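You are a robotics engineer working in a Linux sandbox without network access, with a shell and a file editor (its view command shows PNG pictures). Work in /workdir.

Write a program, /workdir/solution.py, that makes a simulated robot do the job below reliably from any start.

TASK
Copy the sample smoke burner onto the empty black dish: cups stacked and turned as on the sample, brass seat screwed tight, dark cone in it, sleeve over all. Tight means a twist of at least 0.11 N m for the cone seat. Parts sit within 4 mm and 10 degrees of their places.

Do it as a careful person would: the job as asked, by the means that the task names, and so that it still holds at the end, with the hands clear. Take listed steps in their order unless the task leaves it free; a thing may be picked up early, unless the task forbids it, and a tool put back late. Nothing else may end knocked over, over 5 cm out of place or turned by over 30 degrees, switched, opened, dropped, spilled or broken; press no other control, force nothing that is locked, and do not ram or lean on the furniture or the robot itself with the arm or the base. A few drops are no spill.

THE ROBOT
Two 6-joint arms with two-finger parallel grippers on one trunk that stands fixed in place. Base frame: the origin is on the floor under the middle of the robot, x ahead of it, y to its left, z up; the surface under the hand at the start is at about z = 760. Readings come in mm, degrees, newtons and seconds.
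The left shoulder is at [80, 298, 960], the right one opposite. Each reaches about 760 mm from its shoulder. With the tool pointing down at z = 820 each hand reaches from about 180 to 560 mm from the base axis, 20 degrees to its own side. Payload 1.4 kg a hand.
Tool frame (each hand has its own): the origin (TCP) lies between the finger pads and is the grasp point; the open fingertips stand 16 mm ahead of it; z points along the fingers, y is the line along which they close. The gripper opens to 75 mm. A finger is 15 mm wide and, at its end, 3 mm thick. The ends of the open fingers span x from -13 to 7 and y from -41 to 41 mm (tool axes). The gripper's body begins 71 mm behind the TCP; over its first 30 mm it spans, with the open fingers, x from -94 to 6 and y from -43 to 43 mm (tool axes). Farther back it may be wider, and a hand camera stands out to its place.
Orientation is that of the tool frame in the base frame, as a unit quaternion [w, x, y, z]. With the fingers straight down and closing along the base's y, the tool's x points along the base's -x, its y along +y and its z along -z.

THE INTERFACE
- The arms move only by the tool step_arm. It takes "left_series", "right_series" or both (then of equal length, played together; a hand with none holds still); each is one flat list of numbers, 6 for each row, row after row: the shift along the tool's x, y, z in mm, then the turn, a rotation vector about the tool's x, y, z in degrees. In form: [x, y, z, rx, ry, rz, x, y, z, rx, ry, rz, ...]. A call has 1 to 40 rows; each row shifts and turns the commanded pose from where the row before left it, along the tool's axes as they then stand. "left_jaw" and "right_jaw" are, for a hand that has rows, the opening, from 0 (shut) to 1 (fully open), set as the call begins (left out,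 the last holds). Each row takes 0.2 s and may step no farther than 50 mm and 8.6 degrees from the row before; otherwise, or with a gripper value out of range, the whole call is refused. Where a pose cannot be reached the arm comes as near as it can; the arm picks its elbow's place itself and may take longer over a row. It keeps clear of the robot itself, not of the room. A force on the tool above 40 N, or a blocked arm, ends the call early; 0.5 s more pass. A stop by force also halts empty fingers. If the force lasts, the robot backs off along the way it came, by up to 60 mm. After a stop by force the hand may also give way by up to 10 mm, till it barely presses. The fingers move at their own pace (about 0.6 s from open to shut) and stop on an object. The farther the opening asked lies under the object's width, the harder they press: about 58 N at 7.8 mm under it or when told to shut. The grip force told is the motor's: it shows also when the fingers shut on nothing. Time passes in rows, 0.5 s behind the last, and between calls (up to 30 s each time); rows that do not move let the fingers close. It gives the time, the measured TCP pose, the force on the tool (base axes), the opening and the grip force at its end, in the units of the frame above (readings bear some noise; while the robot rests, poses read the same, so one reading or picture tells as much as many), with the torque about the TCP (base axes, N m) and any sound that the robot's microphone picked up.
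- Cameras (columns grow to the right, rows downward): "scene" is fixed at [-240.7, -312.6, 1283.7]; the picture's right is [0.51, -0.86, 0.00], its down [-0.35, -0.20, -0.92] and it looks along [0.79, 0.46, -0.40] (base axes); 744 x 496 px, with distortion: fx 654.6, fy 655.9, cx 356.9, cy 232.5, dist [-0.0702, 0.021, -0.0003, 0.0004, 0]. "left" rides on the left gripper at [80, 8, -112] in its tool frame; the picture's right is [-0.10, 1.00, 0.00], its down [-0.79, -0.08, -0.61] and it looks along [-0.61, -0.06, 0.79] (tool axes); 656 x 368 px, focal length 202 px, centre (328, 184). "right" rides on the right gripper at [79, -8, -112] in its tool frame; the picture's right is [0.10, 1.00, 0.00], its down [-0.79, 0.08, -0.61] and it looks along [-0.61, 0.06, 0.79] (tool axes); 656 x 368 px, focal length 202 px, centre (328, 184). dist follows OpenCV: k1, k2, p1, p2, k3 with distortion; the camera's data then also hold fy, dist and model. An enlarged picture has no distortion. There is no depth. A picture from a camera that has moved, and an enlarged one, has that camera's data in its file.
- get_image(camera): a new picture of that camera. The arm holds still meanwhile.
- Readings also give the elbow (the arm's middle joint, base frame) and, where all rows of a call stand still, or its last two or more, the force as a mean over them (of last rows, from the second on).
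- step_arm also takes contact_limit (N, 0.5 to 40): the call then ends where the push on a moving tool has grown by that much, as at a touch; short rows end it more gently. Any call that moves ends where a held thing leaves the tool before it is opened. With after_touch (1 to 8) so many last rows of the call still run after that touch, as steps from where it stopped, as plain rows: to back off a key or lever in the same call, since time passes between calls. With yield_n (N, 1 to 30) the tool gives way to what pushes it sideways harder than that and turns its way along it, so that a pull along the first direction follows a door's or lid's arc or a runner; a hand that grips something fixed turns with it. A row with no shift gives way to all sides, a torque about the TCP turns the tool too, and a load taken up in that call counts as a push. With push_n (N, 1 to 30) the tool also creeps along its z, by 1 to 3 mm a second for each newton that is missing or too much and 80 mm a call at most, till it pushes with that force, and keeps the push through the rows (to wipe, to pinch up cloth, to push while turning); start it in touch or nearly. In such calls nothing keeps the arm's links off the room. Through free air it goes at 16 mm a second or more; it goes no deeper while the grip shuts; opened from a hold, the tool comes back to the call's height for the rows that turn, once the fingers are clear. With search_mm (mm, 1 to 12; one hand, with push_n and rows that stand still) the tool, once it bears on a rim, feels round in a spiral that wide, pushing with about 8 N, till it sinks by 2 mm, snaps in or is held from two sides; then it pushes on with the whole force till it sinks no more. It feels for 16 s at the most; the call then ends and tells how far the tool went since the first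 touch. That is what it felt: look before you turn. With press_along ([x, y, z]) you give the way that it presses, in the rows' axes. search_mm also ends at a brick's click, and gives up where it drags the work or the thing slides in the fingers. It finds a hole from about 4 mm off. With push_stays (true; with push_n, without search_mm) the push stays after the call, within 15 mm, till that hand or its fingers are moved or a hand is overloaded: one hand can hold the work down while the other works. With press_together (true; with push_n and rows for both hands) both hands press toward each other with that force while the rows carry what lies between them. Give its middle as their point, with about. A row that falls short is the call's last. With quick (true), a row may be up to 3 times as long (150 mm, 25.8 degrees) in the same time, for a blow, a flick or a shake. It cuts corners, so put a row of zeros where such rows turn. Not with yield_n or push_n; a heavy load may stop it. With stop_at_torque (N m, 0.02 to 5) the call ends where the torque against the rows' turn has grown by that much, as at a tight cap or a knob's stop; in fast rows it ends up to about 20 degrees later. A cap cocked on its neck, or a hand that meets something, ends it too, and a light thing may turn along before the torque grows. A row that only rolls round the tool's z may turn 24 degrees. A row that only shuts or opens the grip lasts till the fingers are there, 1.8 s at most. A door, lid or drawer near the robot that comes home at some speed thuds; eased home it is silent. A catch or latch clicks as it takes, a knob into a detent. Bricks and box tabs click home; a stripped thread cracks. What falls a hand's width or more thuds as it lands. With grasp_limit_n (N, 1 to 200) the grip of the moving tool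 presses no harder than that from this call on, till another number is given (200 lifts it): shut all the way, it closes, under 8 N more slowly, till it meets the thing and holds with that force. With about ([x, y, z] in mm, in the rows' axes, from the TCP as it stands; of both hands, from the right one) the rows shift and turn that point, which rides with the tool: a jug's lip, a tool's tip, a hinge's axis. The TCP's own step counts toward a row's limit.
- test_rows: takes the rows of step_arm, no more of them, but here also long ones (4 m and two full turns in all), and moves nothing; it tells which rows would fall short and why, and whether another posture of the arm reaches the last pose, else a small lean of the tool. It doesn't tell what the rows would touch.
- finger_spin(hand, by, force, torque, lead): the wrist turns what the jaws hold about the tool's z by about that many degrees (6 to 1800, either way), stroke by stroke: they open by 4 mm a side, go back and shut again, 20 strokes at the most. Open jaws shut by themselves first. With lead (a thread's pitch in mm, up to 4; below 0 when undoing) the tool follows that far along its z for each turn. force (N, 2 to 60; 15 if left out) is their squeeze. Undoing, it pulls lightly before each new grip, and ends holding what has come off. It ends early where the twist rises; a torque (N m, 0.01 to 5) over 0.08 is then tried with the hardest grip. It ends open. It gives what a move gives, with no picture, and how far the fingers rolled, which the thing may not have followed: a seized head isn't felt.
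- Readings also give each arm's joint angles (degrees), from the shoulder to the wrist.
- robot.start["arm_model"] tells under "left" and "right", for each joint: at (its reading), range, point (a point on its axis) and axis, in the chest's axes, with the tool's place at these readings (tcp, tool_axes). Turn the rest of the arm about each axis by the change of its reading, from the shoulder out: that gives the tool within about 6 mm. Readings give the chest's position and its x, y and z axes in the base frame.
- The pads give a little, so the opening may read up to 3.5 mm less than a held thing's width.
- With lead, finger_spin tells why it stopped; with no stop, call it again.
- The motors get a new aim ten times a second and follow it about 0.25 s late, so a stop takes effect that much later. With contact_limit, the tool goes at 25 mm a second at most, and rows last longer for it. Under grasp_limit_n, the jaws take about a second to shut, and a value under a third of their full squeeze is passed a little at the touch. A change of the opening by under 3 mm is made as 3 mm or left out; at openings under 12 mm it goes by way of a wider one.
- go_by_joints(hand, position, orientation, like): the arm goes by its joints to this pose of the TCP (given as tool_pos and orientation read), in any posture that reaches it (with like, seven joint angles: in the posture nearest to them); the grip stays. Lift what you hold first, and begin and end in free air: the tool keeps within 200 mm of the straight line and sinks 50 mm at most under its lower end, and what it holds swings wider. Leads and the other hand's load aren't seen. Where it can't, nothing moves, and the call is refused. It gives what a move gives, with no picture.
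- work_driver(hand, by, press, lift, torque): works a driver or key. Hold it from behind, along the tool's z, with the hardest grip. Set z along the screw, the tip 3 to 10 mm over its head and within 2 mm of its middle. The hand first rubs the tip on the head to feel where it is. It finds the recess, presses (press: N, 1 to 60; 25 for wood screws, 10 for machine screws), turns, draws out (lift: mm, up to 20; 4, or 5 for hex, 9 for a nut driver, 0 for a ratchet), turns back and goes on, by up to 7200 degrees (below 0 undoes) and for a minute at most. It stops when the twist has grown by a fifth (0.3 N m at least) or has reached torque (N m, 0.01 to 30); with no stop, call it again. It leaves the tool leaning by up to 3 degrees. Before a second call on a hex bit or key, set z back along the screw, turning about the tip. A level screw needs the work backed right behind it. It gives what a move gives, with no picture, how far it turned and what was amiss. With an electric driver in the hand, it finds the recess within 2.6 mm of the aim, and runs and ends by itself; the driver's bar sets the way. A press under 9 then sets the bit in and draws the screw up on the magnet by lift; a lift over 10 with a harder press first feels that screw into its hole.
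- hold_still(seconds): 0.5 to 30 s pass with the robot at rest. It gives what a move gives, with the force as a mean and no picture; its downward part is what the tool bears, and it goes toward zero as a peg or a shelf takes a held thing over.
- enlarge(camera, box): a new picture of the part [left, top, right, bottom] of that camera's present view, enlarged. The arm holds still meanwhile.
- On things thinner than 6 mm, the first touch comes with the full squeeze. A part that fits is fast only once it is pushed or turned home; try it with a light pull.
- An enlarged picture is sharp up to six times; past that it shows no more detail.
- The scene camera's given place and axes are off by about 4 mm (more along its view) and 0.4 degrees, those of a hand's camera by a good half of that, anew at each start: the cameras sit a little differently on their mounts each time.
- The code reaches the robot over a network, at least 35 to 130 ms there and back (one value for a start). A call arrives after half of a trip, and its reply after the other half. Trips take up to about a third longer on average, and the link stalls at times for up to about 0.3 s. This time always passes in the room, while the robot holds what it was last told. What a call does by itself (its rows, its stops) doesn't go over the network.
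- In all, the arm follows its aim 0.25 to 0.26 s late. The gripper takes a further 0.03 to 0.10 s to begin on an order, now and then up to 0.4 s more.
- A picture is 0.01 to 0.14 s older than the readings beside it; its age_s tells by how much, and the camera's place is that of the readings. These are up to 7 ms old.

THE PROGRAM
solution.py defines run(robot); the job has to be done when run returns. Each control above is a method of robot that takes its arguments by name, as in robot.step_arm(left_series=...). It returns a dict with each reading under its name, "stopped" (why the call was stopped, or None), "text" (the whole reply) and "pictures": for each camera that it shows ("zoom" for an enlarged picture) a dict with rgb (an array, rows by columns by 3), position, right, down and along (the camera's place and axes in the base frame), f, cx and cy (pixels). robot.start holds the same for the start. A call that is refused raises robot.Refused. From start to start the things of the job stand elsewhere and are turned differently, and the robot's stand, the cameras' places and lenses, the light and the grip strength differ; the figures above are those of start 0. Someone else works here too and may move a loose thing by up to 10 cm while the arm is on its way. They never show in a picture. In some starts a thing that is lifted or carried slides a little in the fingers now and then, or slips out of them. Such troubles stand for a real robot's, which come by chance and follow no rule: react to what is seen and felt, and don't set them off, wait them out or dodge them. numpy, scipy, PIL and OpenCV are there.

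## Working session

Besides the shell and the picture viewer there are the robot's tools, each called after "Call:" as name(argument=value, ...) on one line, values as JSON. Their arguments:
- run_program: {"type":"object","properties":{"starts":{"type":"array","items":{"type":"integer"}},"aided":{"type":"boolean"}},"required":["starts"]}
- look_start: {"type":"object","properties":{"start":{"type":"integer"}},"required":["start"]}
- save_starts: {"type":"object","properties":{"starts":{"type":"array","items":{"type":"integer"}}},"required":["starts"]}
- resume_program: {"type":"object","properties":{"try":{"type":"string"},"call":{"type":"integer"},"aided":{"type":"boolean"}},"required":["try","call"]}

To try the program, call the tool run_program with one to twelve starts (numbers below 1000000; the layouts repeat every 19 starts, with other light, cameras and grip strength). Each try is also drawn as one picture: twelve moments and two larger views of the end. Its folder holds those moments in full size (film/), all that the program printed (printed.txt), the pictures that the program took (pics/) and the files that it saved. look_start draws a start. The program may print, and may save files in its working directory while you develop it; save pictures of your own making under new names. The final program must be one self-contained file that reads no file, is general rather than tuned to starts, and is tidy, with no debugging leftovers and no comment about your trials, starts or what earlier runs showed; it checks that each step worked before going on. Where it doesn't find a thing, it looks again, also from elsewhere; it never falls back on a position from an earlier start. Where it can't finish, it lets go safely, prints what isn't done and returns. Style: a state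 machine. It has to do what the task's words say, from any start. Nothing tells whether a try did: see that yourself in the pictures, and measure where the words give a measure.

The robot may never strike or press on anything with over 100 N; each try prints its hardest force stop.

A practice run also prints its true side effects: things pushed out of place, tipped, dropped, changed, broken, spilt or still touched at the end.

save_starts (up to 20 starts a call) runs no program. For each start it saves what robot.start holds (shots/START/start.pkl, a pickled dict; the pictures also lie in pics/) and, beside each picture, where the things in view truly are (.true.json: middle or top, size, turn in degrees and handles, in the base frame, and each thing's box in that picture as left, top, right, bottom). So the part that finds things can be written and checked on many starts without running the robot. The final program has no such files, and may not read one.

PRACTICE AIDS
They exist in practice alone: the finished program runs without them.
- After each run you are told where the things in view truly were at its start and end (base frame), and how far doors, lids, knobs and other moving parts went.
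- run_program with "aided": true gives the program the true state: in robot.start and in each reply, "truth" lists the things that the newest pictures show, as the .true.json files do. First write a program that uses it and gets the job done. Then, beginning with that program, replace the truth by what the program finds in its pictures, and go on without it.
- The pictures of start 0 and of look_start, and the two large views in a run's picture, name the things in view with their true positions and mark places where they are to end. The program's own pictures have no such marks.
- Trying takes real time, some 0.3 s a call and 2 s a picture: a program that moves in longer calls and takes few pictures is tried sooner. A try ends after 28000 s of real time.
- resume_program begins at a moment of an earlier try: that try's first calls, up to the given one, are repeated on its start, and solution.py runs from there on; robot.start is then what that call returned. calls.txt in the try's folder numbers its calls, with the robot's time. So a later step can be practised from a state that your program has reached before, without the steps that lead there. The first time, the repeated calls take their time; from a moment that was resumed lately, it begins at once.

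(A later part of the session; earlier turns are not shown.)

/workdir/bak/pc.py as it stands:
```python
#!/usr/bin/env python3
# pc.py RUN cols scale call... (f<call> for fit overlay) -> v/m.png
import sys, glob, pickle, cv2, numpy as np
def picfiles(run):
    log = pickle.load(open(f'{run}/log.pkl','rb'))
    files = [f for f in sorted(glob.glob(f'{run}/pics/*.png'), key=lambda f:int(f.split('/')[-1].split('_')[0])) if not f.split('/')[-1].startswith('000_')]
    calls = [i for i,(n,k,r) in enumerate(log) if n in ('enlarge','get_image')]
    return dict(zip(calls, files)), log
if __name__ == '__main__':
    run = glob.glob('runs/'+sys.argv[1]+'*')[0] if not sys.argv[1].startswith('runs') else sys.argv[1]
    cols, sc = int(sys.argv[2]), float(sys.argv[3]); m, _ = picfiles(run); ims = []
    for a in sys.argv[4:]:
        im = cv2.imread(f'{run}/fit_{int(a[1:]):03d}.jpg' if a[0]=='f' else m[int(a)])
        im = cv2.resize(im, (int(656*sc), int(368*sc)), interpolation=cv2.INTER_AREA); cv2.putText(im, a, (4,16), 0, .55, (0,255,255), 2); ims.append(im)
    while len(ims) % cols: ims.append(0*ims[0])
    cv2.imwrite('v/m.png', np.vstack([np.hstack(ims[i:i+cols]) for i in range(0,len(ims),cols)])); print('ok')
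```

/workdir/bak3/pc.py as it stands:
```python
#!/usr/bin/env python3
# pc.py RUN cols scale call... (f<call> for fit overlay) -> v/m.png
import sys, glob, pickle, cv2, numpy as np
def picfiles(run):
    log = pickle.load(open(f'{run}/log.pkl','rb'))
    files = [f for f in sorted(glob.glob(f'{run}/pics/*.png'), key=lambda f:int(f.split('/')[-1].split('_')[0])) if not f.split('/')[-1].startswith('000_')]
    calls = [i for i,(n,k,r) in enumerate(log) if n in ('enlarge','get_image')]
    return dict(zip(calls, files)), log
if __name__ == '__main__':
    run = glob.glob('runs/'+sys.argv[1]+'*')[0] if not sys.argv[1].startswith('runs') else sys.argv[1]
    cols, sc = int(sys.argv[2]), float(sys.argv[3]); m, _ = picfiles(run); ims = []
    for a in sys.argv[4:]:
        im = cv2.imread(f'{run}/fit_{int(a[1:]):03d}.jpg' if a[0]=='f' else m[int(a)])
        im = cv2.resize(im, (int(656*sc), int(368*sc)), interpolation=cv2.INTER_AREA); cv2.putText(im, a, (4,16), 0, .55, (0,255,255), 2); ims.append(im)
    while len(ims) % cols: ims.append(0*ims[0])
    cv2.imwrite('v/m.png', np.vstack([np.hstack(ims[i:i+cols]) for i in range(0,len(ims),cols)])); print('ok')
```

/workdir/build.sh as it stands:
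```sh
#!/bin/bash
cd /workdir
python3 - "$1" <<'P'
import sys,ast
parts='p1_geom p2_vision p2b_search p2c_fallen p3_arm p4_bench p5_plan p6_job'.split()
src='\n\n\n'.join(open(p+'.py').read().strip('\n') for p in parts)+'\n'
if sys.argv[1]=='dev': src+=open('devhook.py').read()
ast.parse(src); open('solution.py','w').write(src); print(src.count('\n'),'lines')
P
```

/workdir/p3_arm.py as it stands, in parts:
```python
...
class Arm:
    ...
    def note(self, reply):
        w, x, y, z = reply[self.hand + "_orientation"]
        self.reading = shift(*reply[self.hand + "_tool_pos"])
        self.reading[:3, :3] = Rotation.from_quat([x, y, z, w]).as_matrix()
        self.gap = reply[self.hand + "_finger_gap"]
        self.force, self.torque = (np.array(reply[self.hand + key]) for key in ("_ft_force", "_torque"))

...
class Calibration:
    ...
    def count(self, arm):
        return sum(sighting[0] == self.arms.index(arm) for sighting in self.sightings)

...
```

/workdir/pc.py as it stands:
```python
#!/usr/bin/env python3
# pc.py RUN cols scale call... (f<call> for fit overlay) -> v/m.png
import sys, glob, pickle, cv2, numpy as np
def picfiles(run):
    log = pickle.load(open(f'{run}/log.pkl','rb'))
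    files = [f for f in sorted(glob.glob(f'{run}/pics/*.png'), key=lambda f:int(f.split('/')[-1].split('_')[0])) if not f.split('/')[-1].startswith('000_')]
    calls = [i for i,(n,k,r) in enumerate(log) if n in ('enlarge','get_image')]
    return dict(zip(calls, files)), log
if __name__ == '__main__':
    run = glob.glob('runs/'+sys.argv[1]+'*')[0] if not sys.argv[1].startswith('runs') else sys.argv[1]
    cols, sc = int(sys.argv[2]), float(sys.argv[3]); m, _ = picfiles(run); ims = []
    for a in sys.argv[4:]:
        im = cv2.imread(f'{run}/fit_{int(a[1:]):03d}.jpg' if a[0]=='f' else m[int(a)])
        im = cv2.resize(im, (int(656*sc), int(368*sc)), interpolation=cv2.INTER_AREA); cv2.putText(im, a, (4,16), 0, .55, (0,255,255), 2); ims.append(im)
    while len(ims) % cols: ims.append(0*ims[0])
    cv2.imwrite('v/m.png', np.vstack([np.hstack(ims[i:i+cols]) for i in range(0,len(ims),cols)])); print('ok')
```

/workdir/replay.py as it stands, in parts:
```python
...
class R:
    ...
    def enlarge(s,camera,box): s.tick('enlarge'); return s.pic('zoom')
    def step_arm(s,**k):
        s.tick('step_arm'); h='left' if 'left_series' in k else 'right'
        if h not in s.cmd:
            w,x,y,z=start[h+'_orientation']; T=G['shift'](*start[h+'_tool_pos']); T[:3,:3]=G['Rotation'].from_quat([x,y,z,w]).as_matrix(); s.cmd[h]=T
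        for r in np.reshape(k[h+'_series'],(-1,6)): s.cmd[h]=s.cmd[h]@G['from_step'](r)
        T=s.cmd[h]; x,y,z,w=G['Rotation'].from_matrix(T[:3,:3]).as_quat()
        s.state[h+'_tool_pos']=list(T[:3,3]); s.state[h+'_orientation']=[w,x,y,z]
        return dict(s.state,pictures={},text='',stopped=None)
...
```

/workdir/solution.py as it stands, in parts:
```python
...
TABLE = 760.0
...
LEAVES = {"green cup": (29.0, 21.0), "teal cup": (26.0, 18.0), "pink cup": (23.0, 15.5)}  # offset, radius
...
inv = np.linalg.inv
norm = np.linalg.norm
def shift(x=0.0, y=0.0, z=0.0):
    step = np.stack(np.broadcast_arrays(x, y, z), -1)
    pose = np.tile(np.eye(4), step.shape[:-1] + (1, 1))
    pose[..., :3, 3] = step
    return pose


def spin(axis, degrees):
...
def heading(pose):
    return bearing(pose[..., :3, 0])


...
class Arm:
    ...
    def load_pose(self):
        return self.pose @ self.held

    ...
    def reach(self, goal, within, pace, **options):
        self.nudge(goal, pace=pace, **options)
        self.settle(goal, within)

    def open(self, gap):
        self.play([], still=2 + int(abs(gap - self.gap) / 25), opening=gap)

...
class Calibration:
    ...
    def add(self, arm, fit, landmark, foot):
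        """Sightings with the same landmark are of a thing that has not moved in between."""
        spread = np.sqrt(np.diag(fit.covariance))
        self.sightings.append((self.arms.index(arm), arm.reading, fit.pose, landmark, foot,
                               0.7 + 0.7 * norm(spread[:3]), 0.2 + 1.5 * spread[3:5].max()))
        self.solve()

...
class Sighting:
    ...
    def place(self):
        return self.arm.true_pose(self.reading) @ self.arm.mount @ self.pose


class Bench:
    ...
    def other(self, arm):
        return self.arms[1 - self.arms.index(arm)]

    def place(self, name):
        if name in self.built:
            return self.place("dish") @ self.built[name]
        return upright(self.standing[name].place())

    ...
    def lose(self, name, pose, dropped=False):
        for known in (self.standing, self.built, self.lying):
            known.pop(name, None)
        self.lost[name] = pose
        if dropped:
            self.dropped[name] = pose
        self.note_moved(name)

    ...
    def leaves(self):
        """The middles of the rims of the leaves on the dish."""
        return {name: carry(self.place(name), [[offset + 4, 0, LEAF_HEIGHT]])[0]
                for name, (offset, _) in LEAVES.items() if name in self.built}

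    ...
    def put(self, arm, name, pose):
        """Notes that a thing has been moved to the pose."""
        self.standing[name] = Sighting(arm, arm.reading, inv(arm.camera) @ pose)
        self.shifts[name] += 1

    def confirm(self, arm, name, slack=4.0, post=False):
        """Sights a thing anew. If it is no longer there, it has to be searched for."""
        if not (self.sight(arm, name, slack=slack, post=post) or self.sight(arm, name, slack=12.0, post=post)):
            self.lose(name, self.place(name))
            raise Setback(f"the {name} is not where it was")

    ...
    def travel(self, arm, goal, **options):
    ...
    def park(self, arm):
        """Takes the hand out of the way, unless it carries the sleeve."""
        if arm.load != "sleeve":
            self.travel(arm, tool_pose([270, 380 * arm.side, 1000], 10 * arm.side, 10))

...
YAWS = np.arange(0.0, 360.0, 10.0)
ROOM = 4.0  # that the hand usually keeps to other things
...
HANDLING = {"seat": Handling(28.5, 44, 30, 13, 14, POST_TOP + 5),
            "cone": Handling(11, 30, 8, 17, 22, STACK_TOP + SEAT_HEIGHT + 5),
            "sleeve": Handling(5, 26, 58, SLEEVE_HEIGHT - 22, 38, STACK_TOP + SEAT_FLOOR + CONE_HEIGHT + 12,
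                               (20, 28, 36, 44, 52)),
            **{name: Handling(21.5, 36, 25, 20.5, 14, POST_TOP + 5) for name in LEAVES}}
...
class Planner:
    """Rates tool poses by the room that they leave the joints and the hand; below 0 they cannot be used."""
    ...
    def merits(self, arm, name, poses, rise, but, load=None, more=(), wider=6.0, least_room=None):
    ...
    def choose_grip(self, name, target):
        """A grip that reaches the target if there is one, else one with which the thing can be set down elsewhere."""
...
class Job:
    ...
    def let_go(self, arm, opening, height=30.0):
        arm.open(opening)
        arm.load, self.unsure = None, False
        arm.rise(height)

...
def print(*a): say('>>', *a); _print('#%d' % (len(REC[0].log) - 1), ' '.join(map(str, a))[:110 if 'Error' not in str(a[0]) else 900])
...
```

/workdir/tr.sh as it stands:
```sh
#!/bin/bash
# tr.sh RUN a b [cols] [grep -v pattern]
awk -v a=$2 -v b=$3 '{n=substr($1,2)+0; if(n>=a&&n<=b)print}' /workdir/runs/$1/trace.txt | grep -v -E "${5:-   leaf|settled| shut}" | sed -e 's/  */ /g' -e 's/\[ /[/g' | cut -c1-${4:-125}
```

Call:
run_program(starts=[51,53,69])

```text
start 51: the program ran to its end; ended at 922 s after 662 calls; force stops 0; side effects: none; picture: runs/031_start51/film.png
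truly, at the start (base frame, mm): burner dish middle [450.0, 48.0, 809.0], turned -90.0 degrees; large leaf cup middle [305.0, -5.0, 772.0], turned -168.0 degrees; medium leaf cup middle [315.0, 190.0, 772.0], turned -144.0 degrees; small leaf cup middle [413.0, -269.0, 772.0], turned -92.0 degrees; backflow cone middle [307.0, 77.0, 776.0], turned 31.0 degrees; wind sleeve middle [454.0, -113.0, 830.0], turned 93.0 degrees; cone seat middle [308.0, -134.0, 769.0], turned -9.0 degrees; sample burner middle [475.0, 201.0, 846.0], turned -88.0 degrees; incense cone middle [584.0, -148.0, 783.0], turned -30.0 degrees; reject bowl middle [605.0, 0.0, 794.0], turned 90.0 degrees; incense cone middle [582.0, -168.0, 783.0], turned -70.0 degrees; broken cone middle [599.0, 9.0, 781.0], turned 140.0 degrees; tub lid middle [610.0, -180.0, 817.0], turned 85.0 degrees; incense cone middle [580.0, -187.0, 783.0], turned -110.0 degrees; broken cone middle [609.0, -10.0, 779.0], turned 90.0 degrees; incense cone middle [579.0, -206.0, 783.0], turned -150.0 degrees
truly, at the end (base frame, mm): burner dish middle [449.0, 45.0, 809.0], turned -89.0 degrees; large leaf cup middle [449.0, 25.0, 790.0], turned -90.0 degrees; medium leaf cup middle [432.0, 44.0, 814.0], turned -179.0 degrees; small leaf cup middle [449.0, 59.0, 838.0], turned 90.0 degrees; backflow cone middle [449.0, 45.0, 880.0], turned 50.0 degrees; wind sleeve middle [449.0, 45.0, 838.0], turned 139.0 degrees; cone seat middle [449.0, 45.0, 859.0], turned 39.0 degrees; sample burner middle [475.0, 201.0, 846.0], turned -88.0 degrees; incense cone middle [579.0, -206.0, 783.0], turned -150.0 degrees; incense cone middle [580.0, -187.0, 783.0], turned -110.0 degrees; incense cone middle [632.0, -432.0, 782.0],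 turned 30.0 degrees; incense cone middle [598.0, -208.0, 783.0], turned 50.0 degrees; tub lid middle [610.0, -180.0, 817.0], turned 85.0 degrees; incense cone middle [635.0, -453.0, 778.0], turned -112.0 degrees; incense cone middle [582.0, -168.0, 783.0], turned -70.0 degrees; incense cone middle [600.0, -189.0, 783.0], turned 90.0 degrees
truly, parts that move: ink pad lid turns from 0 (shut) to 170 (open) degrees: -0 at the start, -0 to -0 on the way, -0 at the end
#520 twist on the seat (N m): 0.06 0.10 0.13 0.15 0.22 0.18
#662 the burner is built

start 53: the program ran to its end; ended at 1083 s after 762 calls; force stops 0; side effects: none; picture: runs/031_start53/film.png
truly, at the start (base frame, mm): burner dish middle [485.0, -25.0, 809.0], turned -99.0 degrees; large leaf cup middle [346.0, -9.0, 772.0], turned 77.0 degrees; medium leaf cup middle [360.0, 206.0, 772.0], turned -133.0 degrees; small leaf cup middle [428.0, 131.0, 772.0], turned 30.0 degrees; backflow cone middle [354.0, -228.0, 776.0], turned 170.0 degrees; wind sleeve middle [484.0, -238.0, 830.0], turned -102.0 degrees; cone seat middle [347.0, -83.0, 769.0], turned -157.0 degrees; incense cone middle [634.0, -198.0, 783.0], turned -30.0 degrees; incense cone middle [632.0, -218.0, 783.0], turned -70.0 degrees; incense cone middle [630.0, -237.0, 783.0], turned -110.0 degrees; tub lid middle [660.0, -230.0, 817.0], turned 85.0 degrees; incense cone middle [629.0, -256.0, 783.0], turned -150.0 degrees; incense cone middle [653.0, -200.0, 783.0], turned 170.0 degrees; reject bowl middle [655.0, -50.0, 794.0], turned 90.0 degrees; packed tub middle [660.0, -230.0, 789.0], turned 85.0 degrees; broken cone middle [649.0, -41.0, 781.0], turned 140.0 degrees
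truly, at the end (base frame, mm): burner dish middle [533.0, 26.0, 809.0], turned -99.0 degrees; large leaf cup middle [530.0, 7.0, 790.0], turned -99.0 degrees; medium leaf cup middle [516.0, 30.0, 814.0], turned 168.0 degrees; small leaf cup middle [536.0, 40.0, 838.0], turned 79.0 degrees; backflow cone middle [532.0, 27.0, 880.0], turned -170.0 degrees; wind sleeve middle [532.0, 26.0, 838.0], turned -62.0 degrees; cone seat middle [533.0, 26.0, 859.0], turned -123.0 degrees; sample burner middle [550.0, 168.0, 846.0], turned -98.0 degrees; incense cone middle [629.0, -256.0, 783.0], turned -150.0 degrees
truly, parts that move: ink pad lid turns from 0 (shut) to 170 (open) degrees: -0 at the start, -0 to -0 on the way, -0 at the end
#82 read_dish: the dish is not where it was
#590 twist on the seat (N m): 0.03 0.03 0.04 0.06 0.10 0.05 0.07 0.11 0.10 0.16 0.15 0.13
#617 twist on the seat (N m): 0.10 0.11 0.17 0.11 0.13 0.13 0.17 0.19
#620 check_seat: the seat is not seen down on the cups
#646 twist on the seat (N m): 0.14 0.13 0.10 0.16 0.16
#762 the burner is built

start 69: the program ran to its end; ended at 802 s after 585 calls; force stops 0; side effects: none; picture: runs/031_start69/film.png
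truly, at the start (base frame, mm): burner dish middle [449.0, 1.0, 809.0], turned -89.0 degrees; large leaf cup middle [318.0, -121.0, 772.0], turned 10.0 degrees; medium leaf cup middle [293.0, 143.0, 772.0], turned -68.0 degrees; small leaf cup middle [301.0, 20.0, 772.0], turned -124.0 degrees; backflow cone middle [329.0, -50.0, 776.0], turned -132.0 degrees; wind sleeve middle [446.0, -167.0, 830.0], turned 98.0 degrees; cone seat middle [310.0, -231.0, 769.0], turned -168.0 degrees; sample burner middle [485.0, 157.0, 846.0], turned -89.0 degrees; incense cone middle [584.0, -198.0, 783.0], turned -30.0 degrees; reject bowl middle [605.0, -50.0, 794.0], turned 90.0 degrees; incense cone middle [582.0, -218.0, 783.0], turned -70.0 degrees; broken cone middle [599.0, -41.0, 781.0], turned 140.0 degrees; incense cone middle [580.0, -237.0, 783.0], turned -110.0 degrees; tub lid middle [610.0, -230.0, 817.0], turned 85.0 degrees; broken cone middle [609.0, -60.0, 779.0], turned 90.0 degrees; incense cone middle [579.0, -256.0, 783.0], turned -150.0 degrees
truly, at the end (base frame, mm): burner dish middle [449.0, 0.0, 809.0], turned -90.0 degrees; large leaf cup middle [449.0, -20.0, 790.0], turned -93.0 degrees; medium leaf cup middle [433.0, 0.0, 814.0], turned 180.0 degrees; small leaf cup middle [450.0, 14.0, 838.0], turned 89.0 degrees; backflow cone middle [450.0, -1.0, 880.0], turned -141.0 degrees; wind sleeve middle [448.0, 0.0, 838.0], turned 122.0 degrees; cone seat middle [449.0, 0.0, 859.0], turned -160.0 degrees; sample burner middle [485.0, 157.0, 846.0], turned -89.0 degrees; incense cone middle [579.0, -256.0, 783.0], turned -150.0 degrees; incense cone middle [580.0, -237.0, 783.0], turned -110.0 degrees; tub lid middle [610.0, -230.0, 817.0],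 turned 85.0 degrees; incense cone middle [598.0, -258.0, 783.0], turned 50.0 degrees; incense cone middle [582.0, -218.0, 783.0], turned -70.0 degrees; incense cone middle [600.0, -239.0, 783.0], turned 90.0 degrees; incense cone middle [584.0, -198.0, 783.0], turned -30.0 degrees; packed tub middle [610.0, -230.0, 789.0], turned 85.0 degrees
truly, parts that move: ink pad lid turns from 0 (shut) to 170 (open) degrees: -0 at the start, -0 to -0 on the way, -0 at the end
#497 twist on the seat (N m): 0.10 0.12 0.06 0.13 0.19 0.14 0.13 0.22 0.18
#585 the burner is built
```

```bash
cd /workdir && ./tr.sh 031_start53 575 655 130 "   leaf|settled| shut|scene"
```

```text
#590 >> twist on the seat (N m): 0.03 0.03 0.04 0.06 0.10 0.05 0.07 0.11 0.10 0.16 0.15 0.13
#590 == screw t 892 turned 2243 idle [10.8]
#594 r seat OK sup 0.87 n112 col 1.00 d [2.8 5.0 2.0 0.0] at [543.8 36.4 853.5] h -16 lean 0.5 
#597 r seat OK sup 0.92 n111 col 0.99 d [-3.3 -1.7 -1.2 0.0] at [540.2 35.7 852.3] h -16 lean 0.5 
#604 !! [] stopped in row 2 (right hand): the torque grew by the amount asked; the commanded pose is now the measured one
#604 == tighten t 906 turned 2244 idle [10.8]
#617 >> twist on the seat (N m): 0.10 0.11 0.17 0.11 0.13 0.13 0.17 0.19
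#618 == check_seat t 927
#619 r dish OK sup 0.87 n55 col 0.09 d [-1.8 -1.1 -3.5 -0.0] at [538.2 35.1 756.5] h -16 lean 0.8 
#620 r seat OK sup 0.88 n111 col 1.00 d [-1.7 -5.3 1.9 0.0] at [535.3 30.3 852.3] h -16 lean 0.5 
#620 >> check_seat: the seat is not seen down on the cups
#620 == recover t 927
#622 == screw t 930 turned 2244 idle [10.8]
#622 stroke right [43, np.float64(90.0), 100]
#626 r seat OK sup 0.89 n111 col 1.00 d [4.4 4.7 2.5 0.0] at [540.8 33.6 854.8] h -16 lean 0.6 
#629 r seat OK sup 0.89 n111 col 0.99 d [-1.9 -0.6 -1.0 -0.0] at [538.9 33.5 853.8] h -16 lean 0.6 
#636 !! [] stopped in row 2 (right hand): the torque grew by the amount asked; the commanded pose is now the measured one
#636 == tighten t 943 turned 2243 idle [10.8]
#646 >> twist on the seat (N m): 0.14 0.13 0.10 0.16 0.16
#647 == check_seat t 960
#648 r dish OK sup 1.00 n60 col 0.12 d [-1.1 -1.5 4.3 0.0] at [537.4 32.4 764.3] h -16 lean 0.5 
#649 r seat OK sup 0.90 n110 col 1.00 d [-0.1 -0.6 -6.1 -0.0] at [536.8 32.0 851.5] h -16 lean 0.3 
#650 == fetch t 960
#650 grip cone right tilt 36
#654 r cone OK sup 0.77 n60 col 1.00 d [-0.1 -0.1 0.7 0.2] at [353.6 -226.1 760.7] h 1 lean 0.7 
```

```bash
cd /workdir && cat > e10.py <<'P'


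# staged troubles (practice only)
RNG = [None]; STAGED = set()
_init = Job.__init__
def _ji(self, robot):
    _init(self, robot); RNG[0] = np.random.default_rng(int(abs(robot.start['left_tool_pos'][0] * 10 + robot.start['right_tool_pos'][1] * 1000)))
    self.crowded = STAGE_SLEEVE
Job.__init__ = _ji
_cs = Planner.choose_spot
def choose_spot(self, arm, target):
    if arm.load == 'sleeve' and 'sleeve' not in STAGED and STAGE_SLEEVE:
        STAGED.add('sleeve'); b = self.bench; at = b.lost['sleeve']; best = []
        for n in ('seat', 'cone'):
            for a in range(0, 360, 15):
                p = shift(*(b.place(n) @ spin(Z, a) @ shift(86))[:2, 3], TABLE) @ spin(Z, heading(at))
                if self.merits(arm, 'sleeve', (p @ inv(arm.held))[None], 40, (), arm.cargo)[0] > 0 and p[0, 3] > b.place('dish')[0, 3] - 125:
                    b.put(arm, 'sleeve', p); self.least_room = 1; blocked = self.choose_grip(n, shift(z=90))[0] is None; b.standing.pop('sleeve'); self.least_room = ROOM
                    best.append((norm((p - at)[:2, 3]) + 1000 * (not blocked), a, n, p))
        if best:
            best = min(best, key=lambda t: t[0]); print('STAGED sleeve', best[:3]); return best[3]
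    return _cs(self, arm, target)
Planner.choose_spot = choose_spot
_dl = Job.deliver
def deliver(self):
    arm, b = self.holder, self.bench; name = arm.load
    if name in STAGE_DROP and name not in STAGED:
        STAGED.add(name); b.park(b.other(arm)); leaf = str(RNG[0].choice(list(LEAVES))); rim = b.leaves()[leaf]
        options = [shift(*rim + [0, 0, h]) @ spin(Z, YAWS) @ inv(arm.held) for h in (6, 12, 20, 30, 45)]
        for poses in options:
            m = self.planner.merits(arm, name, poses, 60, ('dish',), least_room=2)
            if m.max() > 0:
                goal = poses[m.argmax()]; b.travel(arm, shift(z=70) @ goal); b.confirm(arm, 'dish'); goal = shift(*(b.leaves()[leaf] - rim)) @ goal
                arm.reach(goal, 1.5, 5); print('STAGED', name, leaf, arm.load_pose[:3, 3] - rim)
                self.let_go(arm, HANDLING[name].opening, 50); b.lose(name, b.place('dish') @ shift(z=95), True); return self.take_stock
    return _dl(self)
Job.deliver = deliver
STAGE_SLEEVE, STAGE_DROP = True, ('seat', 'cone')
P
./build.sh dev && cat e10.py >> solution.py && python3 -c "import ast;ast.parse(open('solution.py').read())"
```

```text
2509 lines
```

Call:
run_program(starts=[51,53,9,11])

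```text
start 51: the program ran to its end; ended at 1616 s after 1015 calls; force stops 0; side effects: none; picture: runs/032_start51/film.png
truly, at the start (base frame, mm): burner dish middle [450.0, 48.0, 809.0], turned -90.0 degrees; large leaf cup middle [305.0, -5.0, 772.0], turned -168.0 degrees; medium leaf cup middle [315.0, 190.0, 772.0], turned -144.0 degrees; small leaf cup middle [413.0, -269.0, 772.0], turned -92.0 degrees; backflow cone middle [307.0, 77.0, 776.0], turned 31.0 degrees; wind sleeve middle [454.0, -113.0, 830.0], turned 93.0 degrees; cone seat middle [308.0, -134.0, 769.0], turned -9.0 degrees; sample burner middle [475.0, 201.0, 846.0], turned -88.0 degrees; incense cone middle [584.0, -148.0, 783.0], turned -30.0 degrees; reject bowl middle [605.0, 0.0, 794.0], turned 90.0 degrees; incense cone middle [582.0, -168.0, 783.0], turned -70.0 degrees; broken cone middle [599.0, 9.0, 781.0], turned 140.0 degrees; tub lid middle [610.0, -180.0, 817.0], turned 85.0 degrees; incense cone middle [580.0, -187.0, 783.0], turned -110.0 degrees; broken cone middle [609.0, -10.0, 779.0], turned 90.0 degrees; incense cone middle [579.0, -206.0, 783.0], turned -150.0 degrees
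truly, at the end (base frame, mm): burner dish middle [452.0, 48.0, 809.0], turned -90.0 degrees; large leaf cup middle [452.0, 28.0, 790.0], turned -91.0 degrees; medium leaf cup middle [435.0, 49.0, 814.0], turned 179.0 degrees; small leaf cup middle [453.0, 62.0, 838.0], turned 88.0 degrees; backflow cone middle [452.0, 49.0, 880.0], turned 25.0 degrees; wind sleeve middle [450.0, 48.0, 838.0], turned 139.0 degrees; cone seat middle [452.0, 48.0, 859.0], turned 47.0 degrees; sample burner middle [475.0, 201.0, 846.0], turned -88.0 degrees; incense cone middle [579.0, -206.0, 783.0], turned -150.0 degrees; incense cone middle [580.0, -187.0, 783.0], turned -110.0 degrees; incense cone middle [632.0, -432.0, 782.0], turned 30.0 degrees; incense cone middle [598.0, -208.0, 783.0], turned 50.0 degrees; tub lid middle [610.0, -180.0, 817.0], turned 85.0 degrees; incense cone middle [635.0, -453.0, 778.0], turned -112.0 degrees; incense cone middle [582.0, -168.0, 783.0], turned -70.0 degrees; incense cone middle [600.0, -189.0, 783.0], turned 90.0 degrees
truly, parts that move: ink pad lid turns from 0 (shut) to 170 (open) degrees: -0 at the start, -0 to -0 on the way, -0 at the end
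#105 STAGED sleeve (np.float64(63.55453042772806), 0, 'seat')
#288 look_closer: no hand can get at the seat
#339 STAGED seat green cup [ 0.7 -1.9  6.9]
#652 twist on the seat (N m): 0.04 0.07 0.08 0.09 0.09 0.10 0.12 0.14 0.16 0.14 0.20 0.11
#670 twist on the seat (N m): 0.15 0.15 0.21 0.19
#690 STAGED cone pink cup [ 0.7 -1.0 18.6]
#718 pick_up: the fingers missed the cone
#774 pick_up: the fingers missed the cone
#831 pick_up: the fingers missed the cone
#1015 the burner is built

start 53: the program ran to its end; ended at 1558 s after 1225 calls; force stops 0; side effects: none; picture: runs/032_start53/film.png
truly, at the start (base frame, mm): burner dish middle [485.0, -25.0, 809.0], turned -99.0 degrees; large leaf cup middle [346.0, -9.0, 772.0], turned 77.0 degrees; medium leaf cup middle [360.0, 206.0, 772.0], turned -133.0 degrees; small leaf cup middle [428.0, 131.0, 772.0], turned 30.0 degrees; backflow cone middle [354.0, -228.0, 776.0], turned 170.0 degrees; wind sleeve middle [484.0, -238.0, 830.0], turned -102.0 degrees; cone seat middle [347.0, -83.0, 769.0], turned -157.0 degrees; incense cone middle [634.0, -198.0, 783.0], turned -30.0 degrees; incense cone middle [632.0, -218.0, 783.0], turned -70.0 degrees; incense cone middle [630.0, -237.0, 783.0], turned -110.0 degrees; tub lid middle [660.0, -230.0, 817.0], turned 85.0 degrees; incense cone middle [629.0, -256.0, 783.0], turned -150.0 degrees; incense cone middle [653.0, -200.0, 783.0], turned 170.0 degrees; reject bowl middle [655.0, -50.0, 794.0], turned 90.0 degrees; packed tub middle [660.0, -230.0, 789.0], turned 85.0 degrees; broken cone middle [649.0, -41.0, 781.0], turned 140.0 degrees
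truly, at the end (base frame, mm): burner dish middle [485.0, -27.0, 809.0], turned -100.0 degrees; large leaf cup middle [482.0, -47.0, 790.0], turned -100.0 degrees; medium leaf cup middle [468.0, -24.0, 814.0], turned 169.0 degrees; small leaf cup middle [488.0, -14.0, 838.0], turned 79.0 degrees; backflow cone middle [484.0, -27.0, 880.0], turned 43.0 degrees; wind sleeve middle [448.0, -226.0, 817.0], turned -162.0 degrees; cone seat middle [485.0, -27.0, 859.0], turned -163.0 degrees; sample burner middle [550.0, 168.0, 846.0], turned -98.0 degrees; incense cone middle [629.0, -256.0, 783.0], turned -150.0 degrees; incense cone middle [630.0, -237.0, 783.0], turned -110.0 degrees
truly, parts that move: ink pad lid turns from 0 (shut) to 170 (open) degrees: -0 at the start, -0 to -0 on the way, -0 at the end
#97 STAGED sleeve (np.float64(1045.0339282468829), 0, 'cone')
#250 fetch: the right arm stopped early (stopped in row 5 (right hand): the held thing left the tool; the commanded
#289 STAGED seat teal cup [-1.0 -2.8  5.9]
#427 start_seat: the seat does not go onto the stud
#682 twist on the seat (N m): 0.01 0.07 0.06 0.07 0.08 0.10 0.14 0.16 0.14 0.21 0.20
#714 STAGED cone green cup [-1.1  2.6 19.4]
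#840 fetch: the sleeve is not where it was
#916 search: cannot find the sleeve
#992 search: cannot find the sleeve
#1069 search: cannot find the sleeve
#1145 search: cannot find the sleeve
#1222 search: cannot find the sleeve
#1225 not done: the sleeve is not in its place

start 9: the program ran to its end; ended at 1494 s after 1028 calls; force stops 0; side effects: none; picture: runs/032_start9/film.png
truly, at the start (base frame, mm): burner dish middle [381.0, 112.0, 809.0], turned -92.0 degrees; large leaf cup middle [252.0, 54.0, 772.0], turned 8.0 degrees; medium leaf cup middle [271.0, 296.0, 772.0], turned -118.0 degrees; small leaf cup middle [271.0, 206.0, 772.0], turned 65.0 degrees; backflow cone middle [203.0, 187.0, 776.0], turned -42.0 degrees; wind sleeve middle [379.0, -117.0, 830.0], turned -2.0 degrees; cone seat middle [287.0, -7.0, 769.0], turned -15.0 degrees; incense cone middle [528.0, -156.0, 783.0], turned -150.0 degrees; incense cone middle [582.0, -383.0, 782.0], turned 30.0 degrees; incense cone middle [548.0, -158.0, 783.0], turned 50.0 degrees; incense cone middle [530.0, -137.0, 783.0], turned -110.0 degrees; incense cone middle [584.0, -403.0, 778.0], turned -112.0 degrees; incense cone middle [600.0, -384.0, 782.0], turned -28.0 degrees; tub lid middle [560.0, -130.0, 817.0], turned 85.0 degrees; incense cone middle [567.0, -160.0, 783.0], turned -110.0 degrees; incense cone middle [549.0, -139.0, 783.0], turned 90.0 degrees
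truly, at the end (base frame, mm): burner dish middle [381.0, 114.0, 809.0], turned -93.0 degrees; large leaf cup middle [380.0, 94.0, 790.0], turned -94.0 degrees; medium leaf cup middle [364.0, 115.0, 814.0], turned 176.0 degrees; small leaf cup middle [382.0, 127.0, 838.0], turned 86.0 degrees; backflow cone middle [381.0, 114.0, 880.0], turned 134.0 degrees; wind sleeve middle [380.0, 113.0, 838.0], turned -41.0 degrees; cone seat middle [381.0, 114.0, 859.0], turned 29.0 degrees; sample burner middle [447.0, 271.0, 846.0], turned -95.0 degrees; incense cone middle [582.0, -383.0, 782.0], turned 30.0 degrees; incense cone middle [584.0, -403.0, 778.0], turned -112.0 degrees; incense cone middle [589.0, -423.0, 776.0], turned 80.0 degrees; incense cone middle [589.0, -444.0, 778.0], turned -111.0 degrees; incense cone middle [604.0, -402.0, 781.0], turned 45.0 degrees; incense cone middle [594.0, -464.0, 776.0], turned -44.0 degrees; incense cone middle [528.0, -156.0, 783.0], turned -150.0 degrees; incense cone middle [611.0, -421.0, 780.0], turned 33.0 degrees
truly, parts that move: ink pad lid turns from 0 (shut) to 170 (open) degrees: -0 at the start, -0 to -0 on the way, -0 at the end
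#107 STAGED sleeve (np.float64(71.47147652410548), 330, 'seat')
#265 look_closer: no hand can get at the seat
#320 STAGED seat green cup [ 0.7 -0.0  4.5]
#489 search: cannot find the seat
#853 twist on the seat (N m): 0.11 0.12 0.09 0.11 0.09 0.14 0.12 0.16 0.19 0.23
#880 STAGED cone teal cup [-0.2 -1.1  5.8]
#1028 the burner is built

start 11: the program ran to its end; ended at 1416 s after 983 calls; force stops 0; side effects: none; picture: runs/032_start11/film.png
truly, at the start (base frame, mm): burner dish middle [394.0, 34.0, 809.0], turned -92.0 degrees; large leaf cup middle [240.0, -68.0, 772.0], turned -7.0 degrees; medium leaf cup middle [262.0, 246.0, 772.0], turned -94.0 degrees; small leaf cup middle [254.0, 117.0, 772.0], turned -167.0 degrees; backflow cone middle [321.0, 166.0, 776.0], turned -33.0 degrees; wind sleeve middle [390.0, -123.0, 830.0], turned -12.0 degrees; cone seat middle [283.0, -149.0, 769.0], turned -47.0 degrees; sample burner middle [456.0, 209.0, 846.0], turned -79.0 degrees; incense cone middle [582.0, -433.0, 782.0], turned 30.0 degrees; ink pad lid middle [616.0, 235.0, 778.0], turned to -0.0 degrees (shut 0.0, open 170.0); incense cone middle [584.0, -453.0, 778.0], turned -112.0 degrees; ink pad middle [616.0, 235.0, 768.0], turned 90.0 degrees; incense cone middle [589.0, -473.0, 776.0], turned 80.0 degrees; incense cone middle [589.0, -494.0, 778.0], turned -111.0 degrees; incense cone middle [600.0, -434.0, 782.0], turned -28.0 degrees; incense cone middle [604.0, -452.0, 781.0], turned 45.0 degrees
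truly, at the end (base frame, mm): burner dish middle [327.0, 26.0, 809.0], turned -92.0 degrees; large leaf cup middle [326.0, 6.0, 790.0], turned -92.0 degrees; medium leaf cup middle [310.0, 26.0, 814.0], turned 177.0 degrees; small leaf cup middle [328.0, 40.0, 838.0], turned 87.0 degrees; backflow cone middle [327.0, 26.0, 880.0], turned -130.0 degrees; wind sleeve middle [325.0, 26.0, 838.0], turned 29.0 degrees; cone seat middle [327.0, 26.0, 859.0], turned 41.0 degrees; sample burner middle [456.0, 209.0, 846.0], turned -79.0 degrees; incense cone middle [528.0, -206.0, 783.0], turned -150.0 degrees; incense cone middle [582.0, -433.0, 782.0], turned 30.0 degrees; incense cone middle [584.0, -453.0, 778.0], turned -112.0 degrees; incense cone middle [530.0, -187.0, 783.0], turned -110.0 degrees; incense cone middle [548.0, -208.0, 783.0], turned 50.0 degrees; tub lid middle [560.0, -180.0, 817.0], turned 85.0 degrees; incense cone middle [600.0, -434.0, 782.0], turned -28.0 degrees; incense cone middle [532.0, -168.0, 783.0], turned -70.0 degrees
truly, parts that move: ink pad lid turns from 0 (shut) to 170 (open) degrees: -0 at the start, -0 to -0 on the way, -0 at the end
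#84 read_dish: the dish is not where it was
#114 STAGED sleeve (np.float64(25.425254404962192), 15, 'seat')
#265 look_closer: no hand can get at the seat
#321 STAGED seat pink cup [-2.1  1.9  6.4]
#480 search: cannot find the seat
#789 twist on the seat (N m): 0.02 0.02 0.13 0.12 0.15 0.16 0.17
#807 STAGED cone pink cup [-0.6 -2.7  5.8]
#983 the burner is built
```

```bash
cd /workdir && ./tr.sh 032_start53 85 112 130 "   leaf|settled|cand"; grep -n "scene" runs/032_start53/trace.txt | awk '{print $1,$3,$4,$5,$6}' | sed -n 1,200p | tr '\n' ';' | cut -c1-2500
```

```text
#85 scene []
#87 r dish OK sup 0.98 n311 col 0.76 d [-0.8 1.0 2.0 -0.0] at [483.9 -21.7 762.0] h -9 lean 0.2 
#87 == fetch t 87
#87 grip sleeve right tilt 36
#88 scene []
#90 scene [(0.16, 0)]
#91 r sleeve OK sup 0.82 n165 col 0.43 d [-1.7 -1.4 -0.3 0.1] at [482.5 -237.8 759.7] h 4 lean 0.3 
#95 r shut 3.4
#97 == set_aside t 101
#97 grip seat left tilt 43
#97 grip seat left tilt 43
#97 grip cone right tilt 43
#97 grip cone right tilt 43
#97 grip cone right tilt 43
#97 grip cone right tilt 43
#97 grip cone right tilt 43
#97 grip cone left tilt 43
#97 grip cone right tilt 43
#97 grip cone right tilt 43
#97 grip cone right tilt 43
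#97 grip cone right tilt 43
#97 >> STAGED sleeve (np.float64(1045.0339282468829), 0, 'cone')
#106 lower 1.1 [443.2 -226.8 758.1] down 6.1
#108 == fetch t 118
#108 grip green cup right tilt 20
#109 scene [(0.18, 6)]
#111 scene []
#112 r green cup OK sup 0.96 n82 col 1.00 d [1.3 2.2 0.6 0.1] at [339.0 -25.3 760.6] h 76 lean 0.4 
91:#83 [(0.14, 2)]  ;92:#85 []   ;96:#88 []   ;97:#90 [(0.16, 0)]  ;120:#109 [(0.18, 6)]  ;121:#111 []   ;131:#122 []   ;132:#124 []   ;149:#157 []   ;200:#240 [(0.2, 4)]  ;201:#242 []   ;211:#254 []   ;212:#256 []   ;213:#258 []   ;214:#260 []   ;216:#262 []   ;217:#264 []   ;219:#266 []   ;220:#268 []   ;227:#271 []   ;228:#273 []   ;235:#285 []   ;240:#292 []   ;241:#294 []   ;242:#296 []   ;245:#301 [(0.18, 4)]  ;246:#303 []   ;247:#305 []   ;250:#310 [(0.19, 6)]  ;251:#312 []   ;254:#314 []   ;255:#316 []   ;258:#318 []   ;259:#320 []   ;261:#322 []   ;262:#324 []   ;265:#326 []   ;266:#328 []   ;268:#330 []   ;269:#332 []   ;271:#334 []   ;272:#336 []   ;278:#339 []   ;287:#352 []   ;288:#354 []   ;292:#367 []   ;293:#369 []   ;294:#371 []   ;295:#373 []   ;297:#375 []   ;298:#377 []   ;300:#379 []   ;301:#381 []   ;304:#383 []   ;305:#385 []   ;312:#388 []   ;313:#390 []   ;321:#401 []   ;322:#403 []   ;335:#432 []   ;439:#687 []   ;440:#689 []   ;446:#692 []   ;447:#694 []   ;454:#707 []   ;455:#709 []   ;460:#717 []   ;461:#719 []   ;462:#721 []   ;463:#723 []   ;464:#725 []   ;465:#727 []   ;468:#729 []   ;469:#731 []   ;471:#733 []   ;472:#735 []   ;474:#737 []   ;475:#739 []   ;481:#741 []   ;482:#743 []   ;491:#760 []   ;492:#762 []   ;496:#773 []   ;497:#775 []   ;498:#777 []   ;499:#779 []   ;501:#781 []   ;502:#783 []   ;504:#785 []   ;505:#787 []   ;512:#790 []   ;513:#792 []   ;522:#808 []   ;548:#838 []   ;
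```

View /workdir/runs/032_start53/film.png

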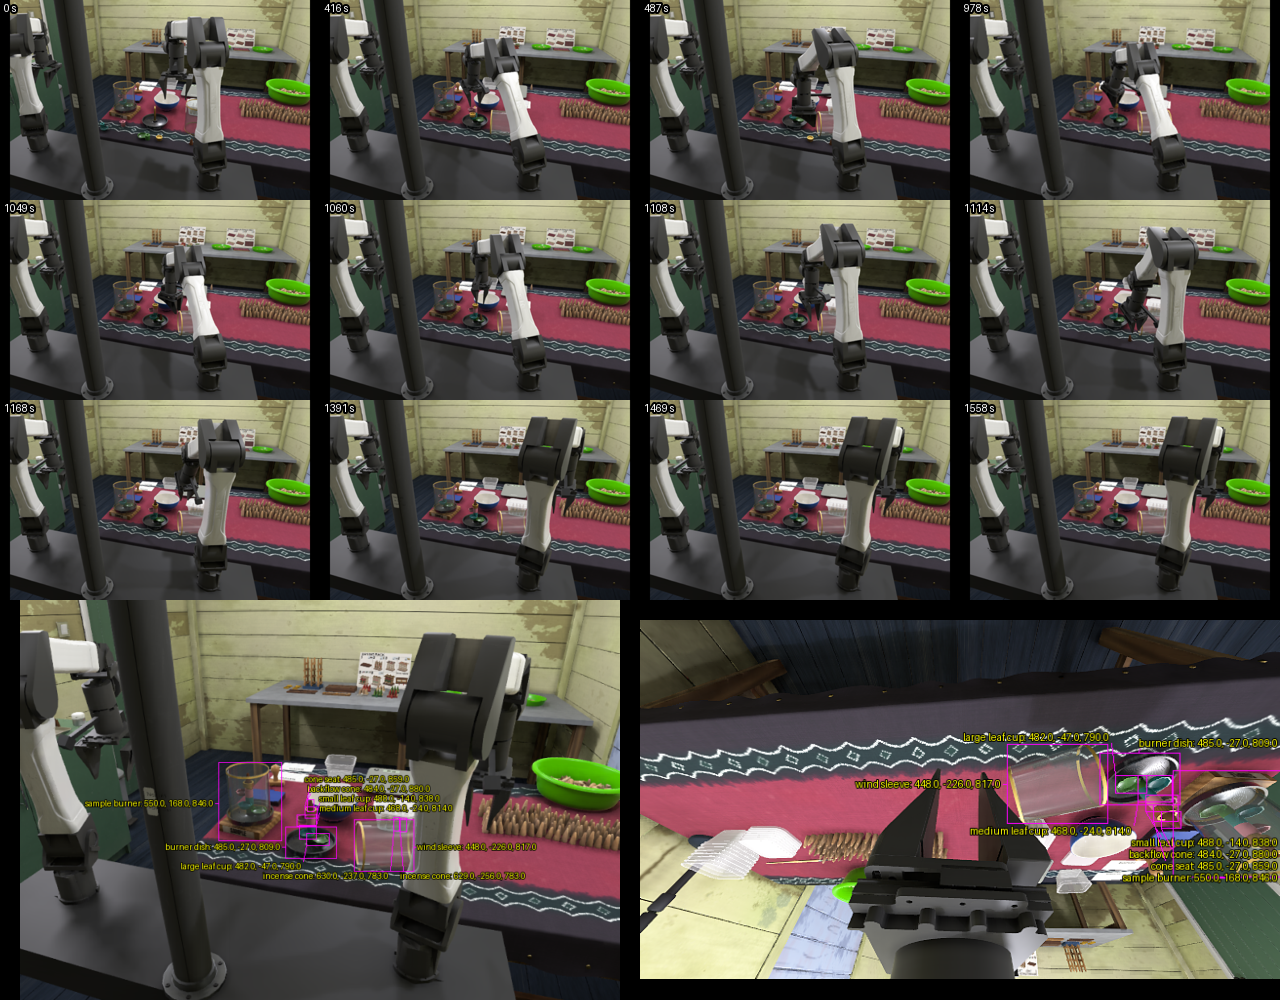

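```bash
cd /workdir && ./tr.sh 032_start53 236 345 120 "   leaf|cand|scene| view" | head -60; python3 - <<'P'
import cv2,numpy as np
from pc import picfiles
m,log=picfiles('runs/032_start53')
ims=[]
for c in (88,109,157,240,242,254,273,285,292,301,310,339):
    im=cv2.imread(m[c]); h,w=im.shape[:2]; im=im[int(.25*h):int(.8*h),int(.3*w):int(.8*w)].copy(); cv2.putText(im,str(c),(4,16),0,.55,(0,255,255),2); ims.append(cv2.resize(im,(320,235)))
cv2.imwrite('v/m.png',np.vstack([np.hstack(ims[i:i+4]) for i in range(0,12,4)]))
P
```

```text
#236 == check_part t 274
#237 l dish OK sup 0.97 n105 col 0.06 d [0.7 0.7 0.3 0.1] at [486.1 -21.6 760.3] h -9 lean 0.1 
#238 l pink cup OK sup 0.96 n45 col 0.88 d [-0.3 -0.1 0.2 0.0] at [486.1 -22.1 826.0] h 81 lean 1.8 
#238 inspect pink cup [-0.3 -0.1 0.2 -0.2 1.8 0.0]
#238 == fetch t 274
#238 grip seat right tilt 20
#243 r seat OK sup 0.85 n110 col 0.86 d [-0.6 2.2 1.0 0.0] at [346.3 -78.9 761.0] h 0 lean 0.1 
#245 r settled [-0.4 -0.9 0.3 -0.0 -0.0 0.0] F [-0.9 -0.5 1.6]
#246 r seat OK sup 0.88 n110 col 0.99 d [-0.0 0.9 0.7 0.0] at [346.2 -78.0 760.7] h 0 lean 0.2 
#247 r settled [-0.2 0.7 0.4 -0.0 -0.0 -0.2] F [-0.1 0.1 0.9]
#249 r shut 27.9
#250 !! [] stopped in row 5 (right hand): the held thing left the tool; the commanded pose is now the measured one
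#250 >> fetch: the right arm stopped early (stopped in row 5 (right hand): the held thing left the tool; the commanded p
#250 == recover t 298
#253 == search t 301
#269 fit_fallen 0.78 lean 0 low 1 [0.76, 0.66, 0.57]
#270 r seat OK sup 0.84 n111 col 0.89 d [0.7 0.4 0.8 0.0] at [339.3 -81.9 760.8] h 0 lean 0.1 
#270 examine seat [342.1 -81.3 770.0] True [338.5 -82.3 760.6] lean 0 
#270 == fetch t 315
#270 grip seat right tilt 20
#274 r seat OK sup 0.86 n110 col 0.91 d [1.0 -0.6 0.8 0.0] at [340.3 -82.4 760.8] h 0 lean 0.3 
#276 r settled [0.0 0.3 -0.5 -0.2 -0.3 -0.1] F [1.6 1.3 0.1]
#277 r seat OK sup 0.85 n110 col 0.93 d [0.3 -0.4 1.0 0.0] at [340.6 -82.9 761.0] h 0 lean 0.2 
#280 r settled [0.6 -0.3 0.4 -0.1 0.1 0.2] F [0.4 0.4 0.7]
#282 r shut 27.9
#284 r seat OK sup 0.80 n75 col 0.95 d [0.8 0.4 -0.1 -0.0] at [338.3 -85.3 781.2] h 0 lean 0.5 held
#287 r dish OK sup 0.98 n99 col 0.18 d [-0.5 -2.7 -0.1 0.0] at [485.2 -24.4 759.9] h -9 lean 0.1 
#289 r settled [0.1 -0.3 -0.3 -0.0 0.1 0.1] F [0.0 1.4 0.6]
#289 >> STAGED seat teal cup [-1.0 -2.8 5.9]
#291 == search t 344
#299 examine seat [501.2 27.8 770.0] False [485.2 -24.2 854.9] lean 0 
#308 examine seat [457.2 49.8 770.0] False [485.2 -24.2 854.9] lean 0 
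#313 examine seat [367.2 -154.2 770.0] False [485.2 -24.2 854.9] lean 0 
#317 examine seat [527.2 -174.2 770.0] False [485.2 -24.2 854.9] lean 0 
#325 examine seat [480.1 -56.8 793.5] False [485.2 -24.2 854.9] lean 0 
#337 fit_fallen 0.76 lean 1 low 53 [0.82, 0.5, 0.38]
#337 examine seat [455.6 -19.6 817.5] True [453.3 -18.6 812.8] lean 1 lying
#337 == pick_up t 424
#337 righting right rel 36 tool 37
#342 r settled [1.1 -0.2 0.5 0.0 0.1 0.1] F [-1.7 -0.8 -1.4]
#343 r seat OK sup 0.89 n111 col 1.00 d [-0.1 0.6 1.1 -0.0] at [453.7 -19.0 813.9] h -144 lean 1.9 
#345 r settled [0.5 1.3 0.2 0.0 0.0 -0.1] F [2.2 0.4 2.7]
```

View /workdir/v/m.png

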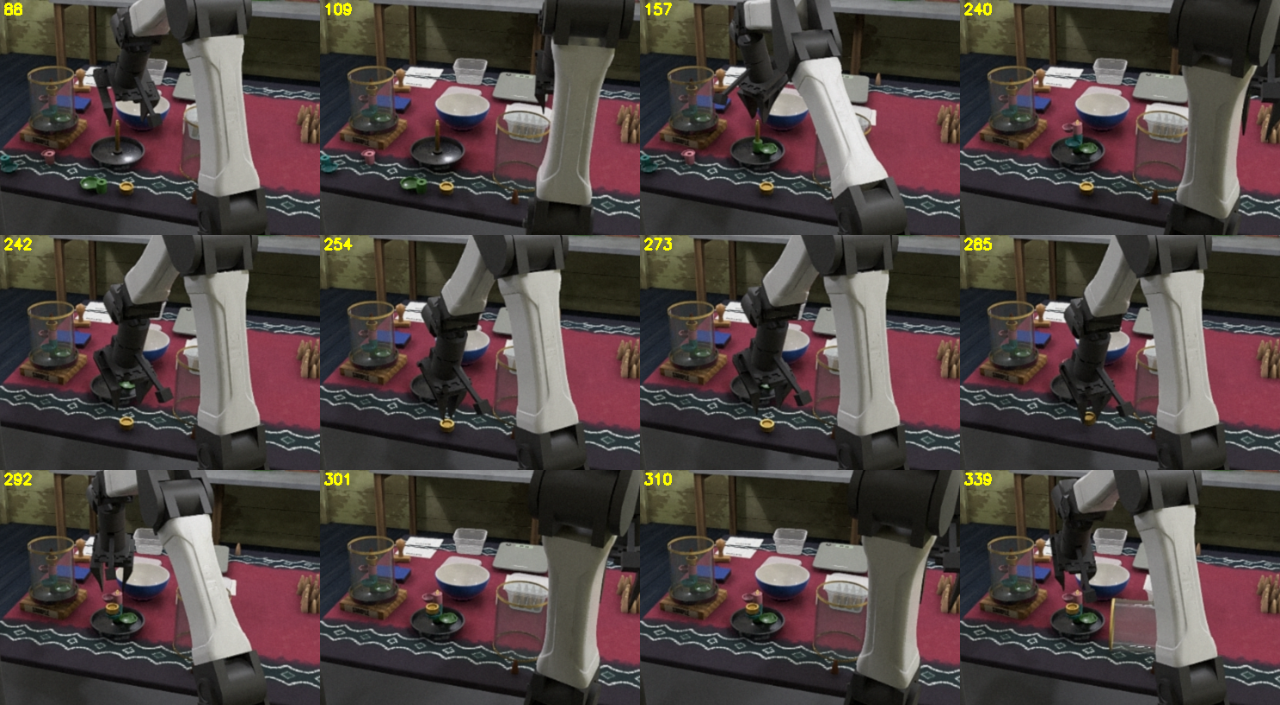

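```bash
cd /workdir && python3 - <<'P'
import cv2,numpy as np
from pc import picfiles
m,log=picfiles('runs/032_start53')
ims=[]
for c in range(309,338):
    n,k,r=log[c]
    if n=='step_arm':
        h='left' if 'left_series' in k else 'right'
        print(c,h,len(k[h+'_series'])//6,r[h+'_tool_pos'],np.round(r[h+'_orientation'],2),r[h+'_ft_force'],r['text'].count('thud'))
    elif k.get('camera')=='scene':
        im=cv2.imread(m[c]); h,w=im.shape[:2]; im=im[int(.25*h):int(.8*h),int(.3*w):int(.8*w)].copy(); cv2.putText(im,str(c),(4,16),0,.55,(0,255,255),2); ims.append(cv2.resize(im,(320,235)))
while len(ims)%4: ims.append(0*ims[0])
cv2.imwrite('v/m.png',np.vstack([np.hstack(ims[i:i+4]) for i in range(0,len(ims),4)]))
P
```

```text
309 left 29 [274.7, 375.7, 1002.7] [ 0.06 -0.08  1.    0.01] [1.4, 0.2, 1.1] 0
311 right 16 [322.4, -170.3, 896.5] [ 0.12 -0.2   0.97  0.04] [0.3, 0.0, 0.7] 0
315 right 24 [552.1, -169.4, 909.0] [ 0.14 -0.24  0.96  0.01] [-0.3, 0.7, 9.4] 0
319 right 10 [457.1, -60.5, 883.1] [ 0.12 -0.24  0.96  0.05] [1.0, 0.6, 0.4] 0
323 right 12 [470.6, -113.5, 886.2] [ 0.19 -0.56  0.8   0.11] [1.6, 2.0, 1.0] 0
327 right 11 [431.0, -25.9, 910.6] [ 0.12 -0.28  0.95  0.06] [3.7, 3.3, 0.3] 0
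331 right 10 [433.8, -45.2, 906.5] [ 0.18 -0.52  0.83  0.11] [1.9, 1.3, 0.5] 0
335 right 15 [426.7, -11.6, 915.2] [ 0.12 -0.03  0.99  0.05] [2.0, 0.8, 0.5] 0
```

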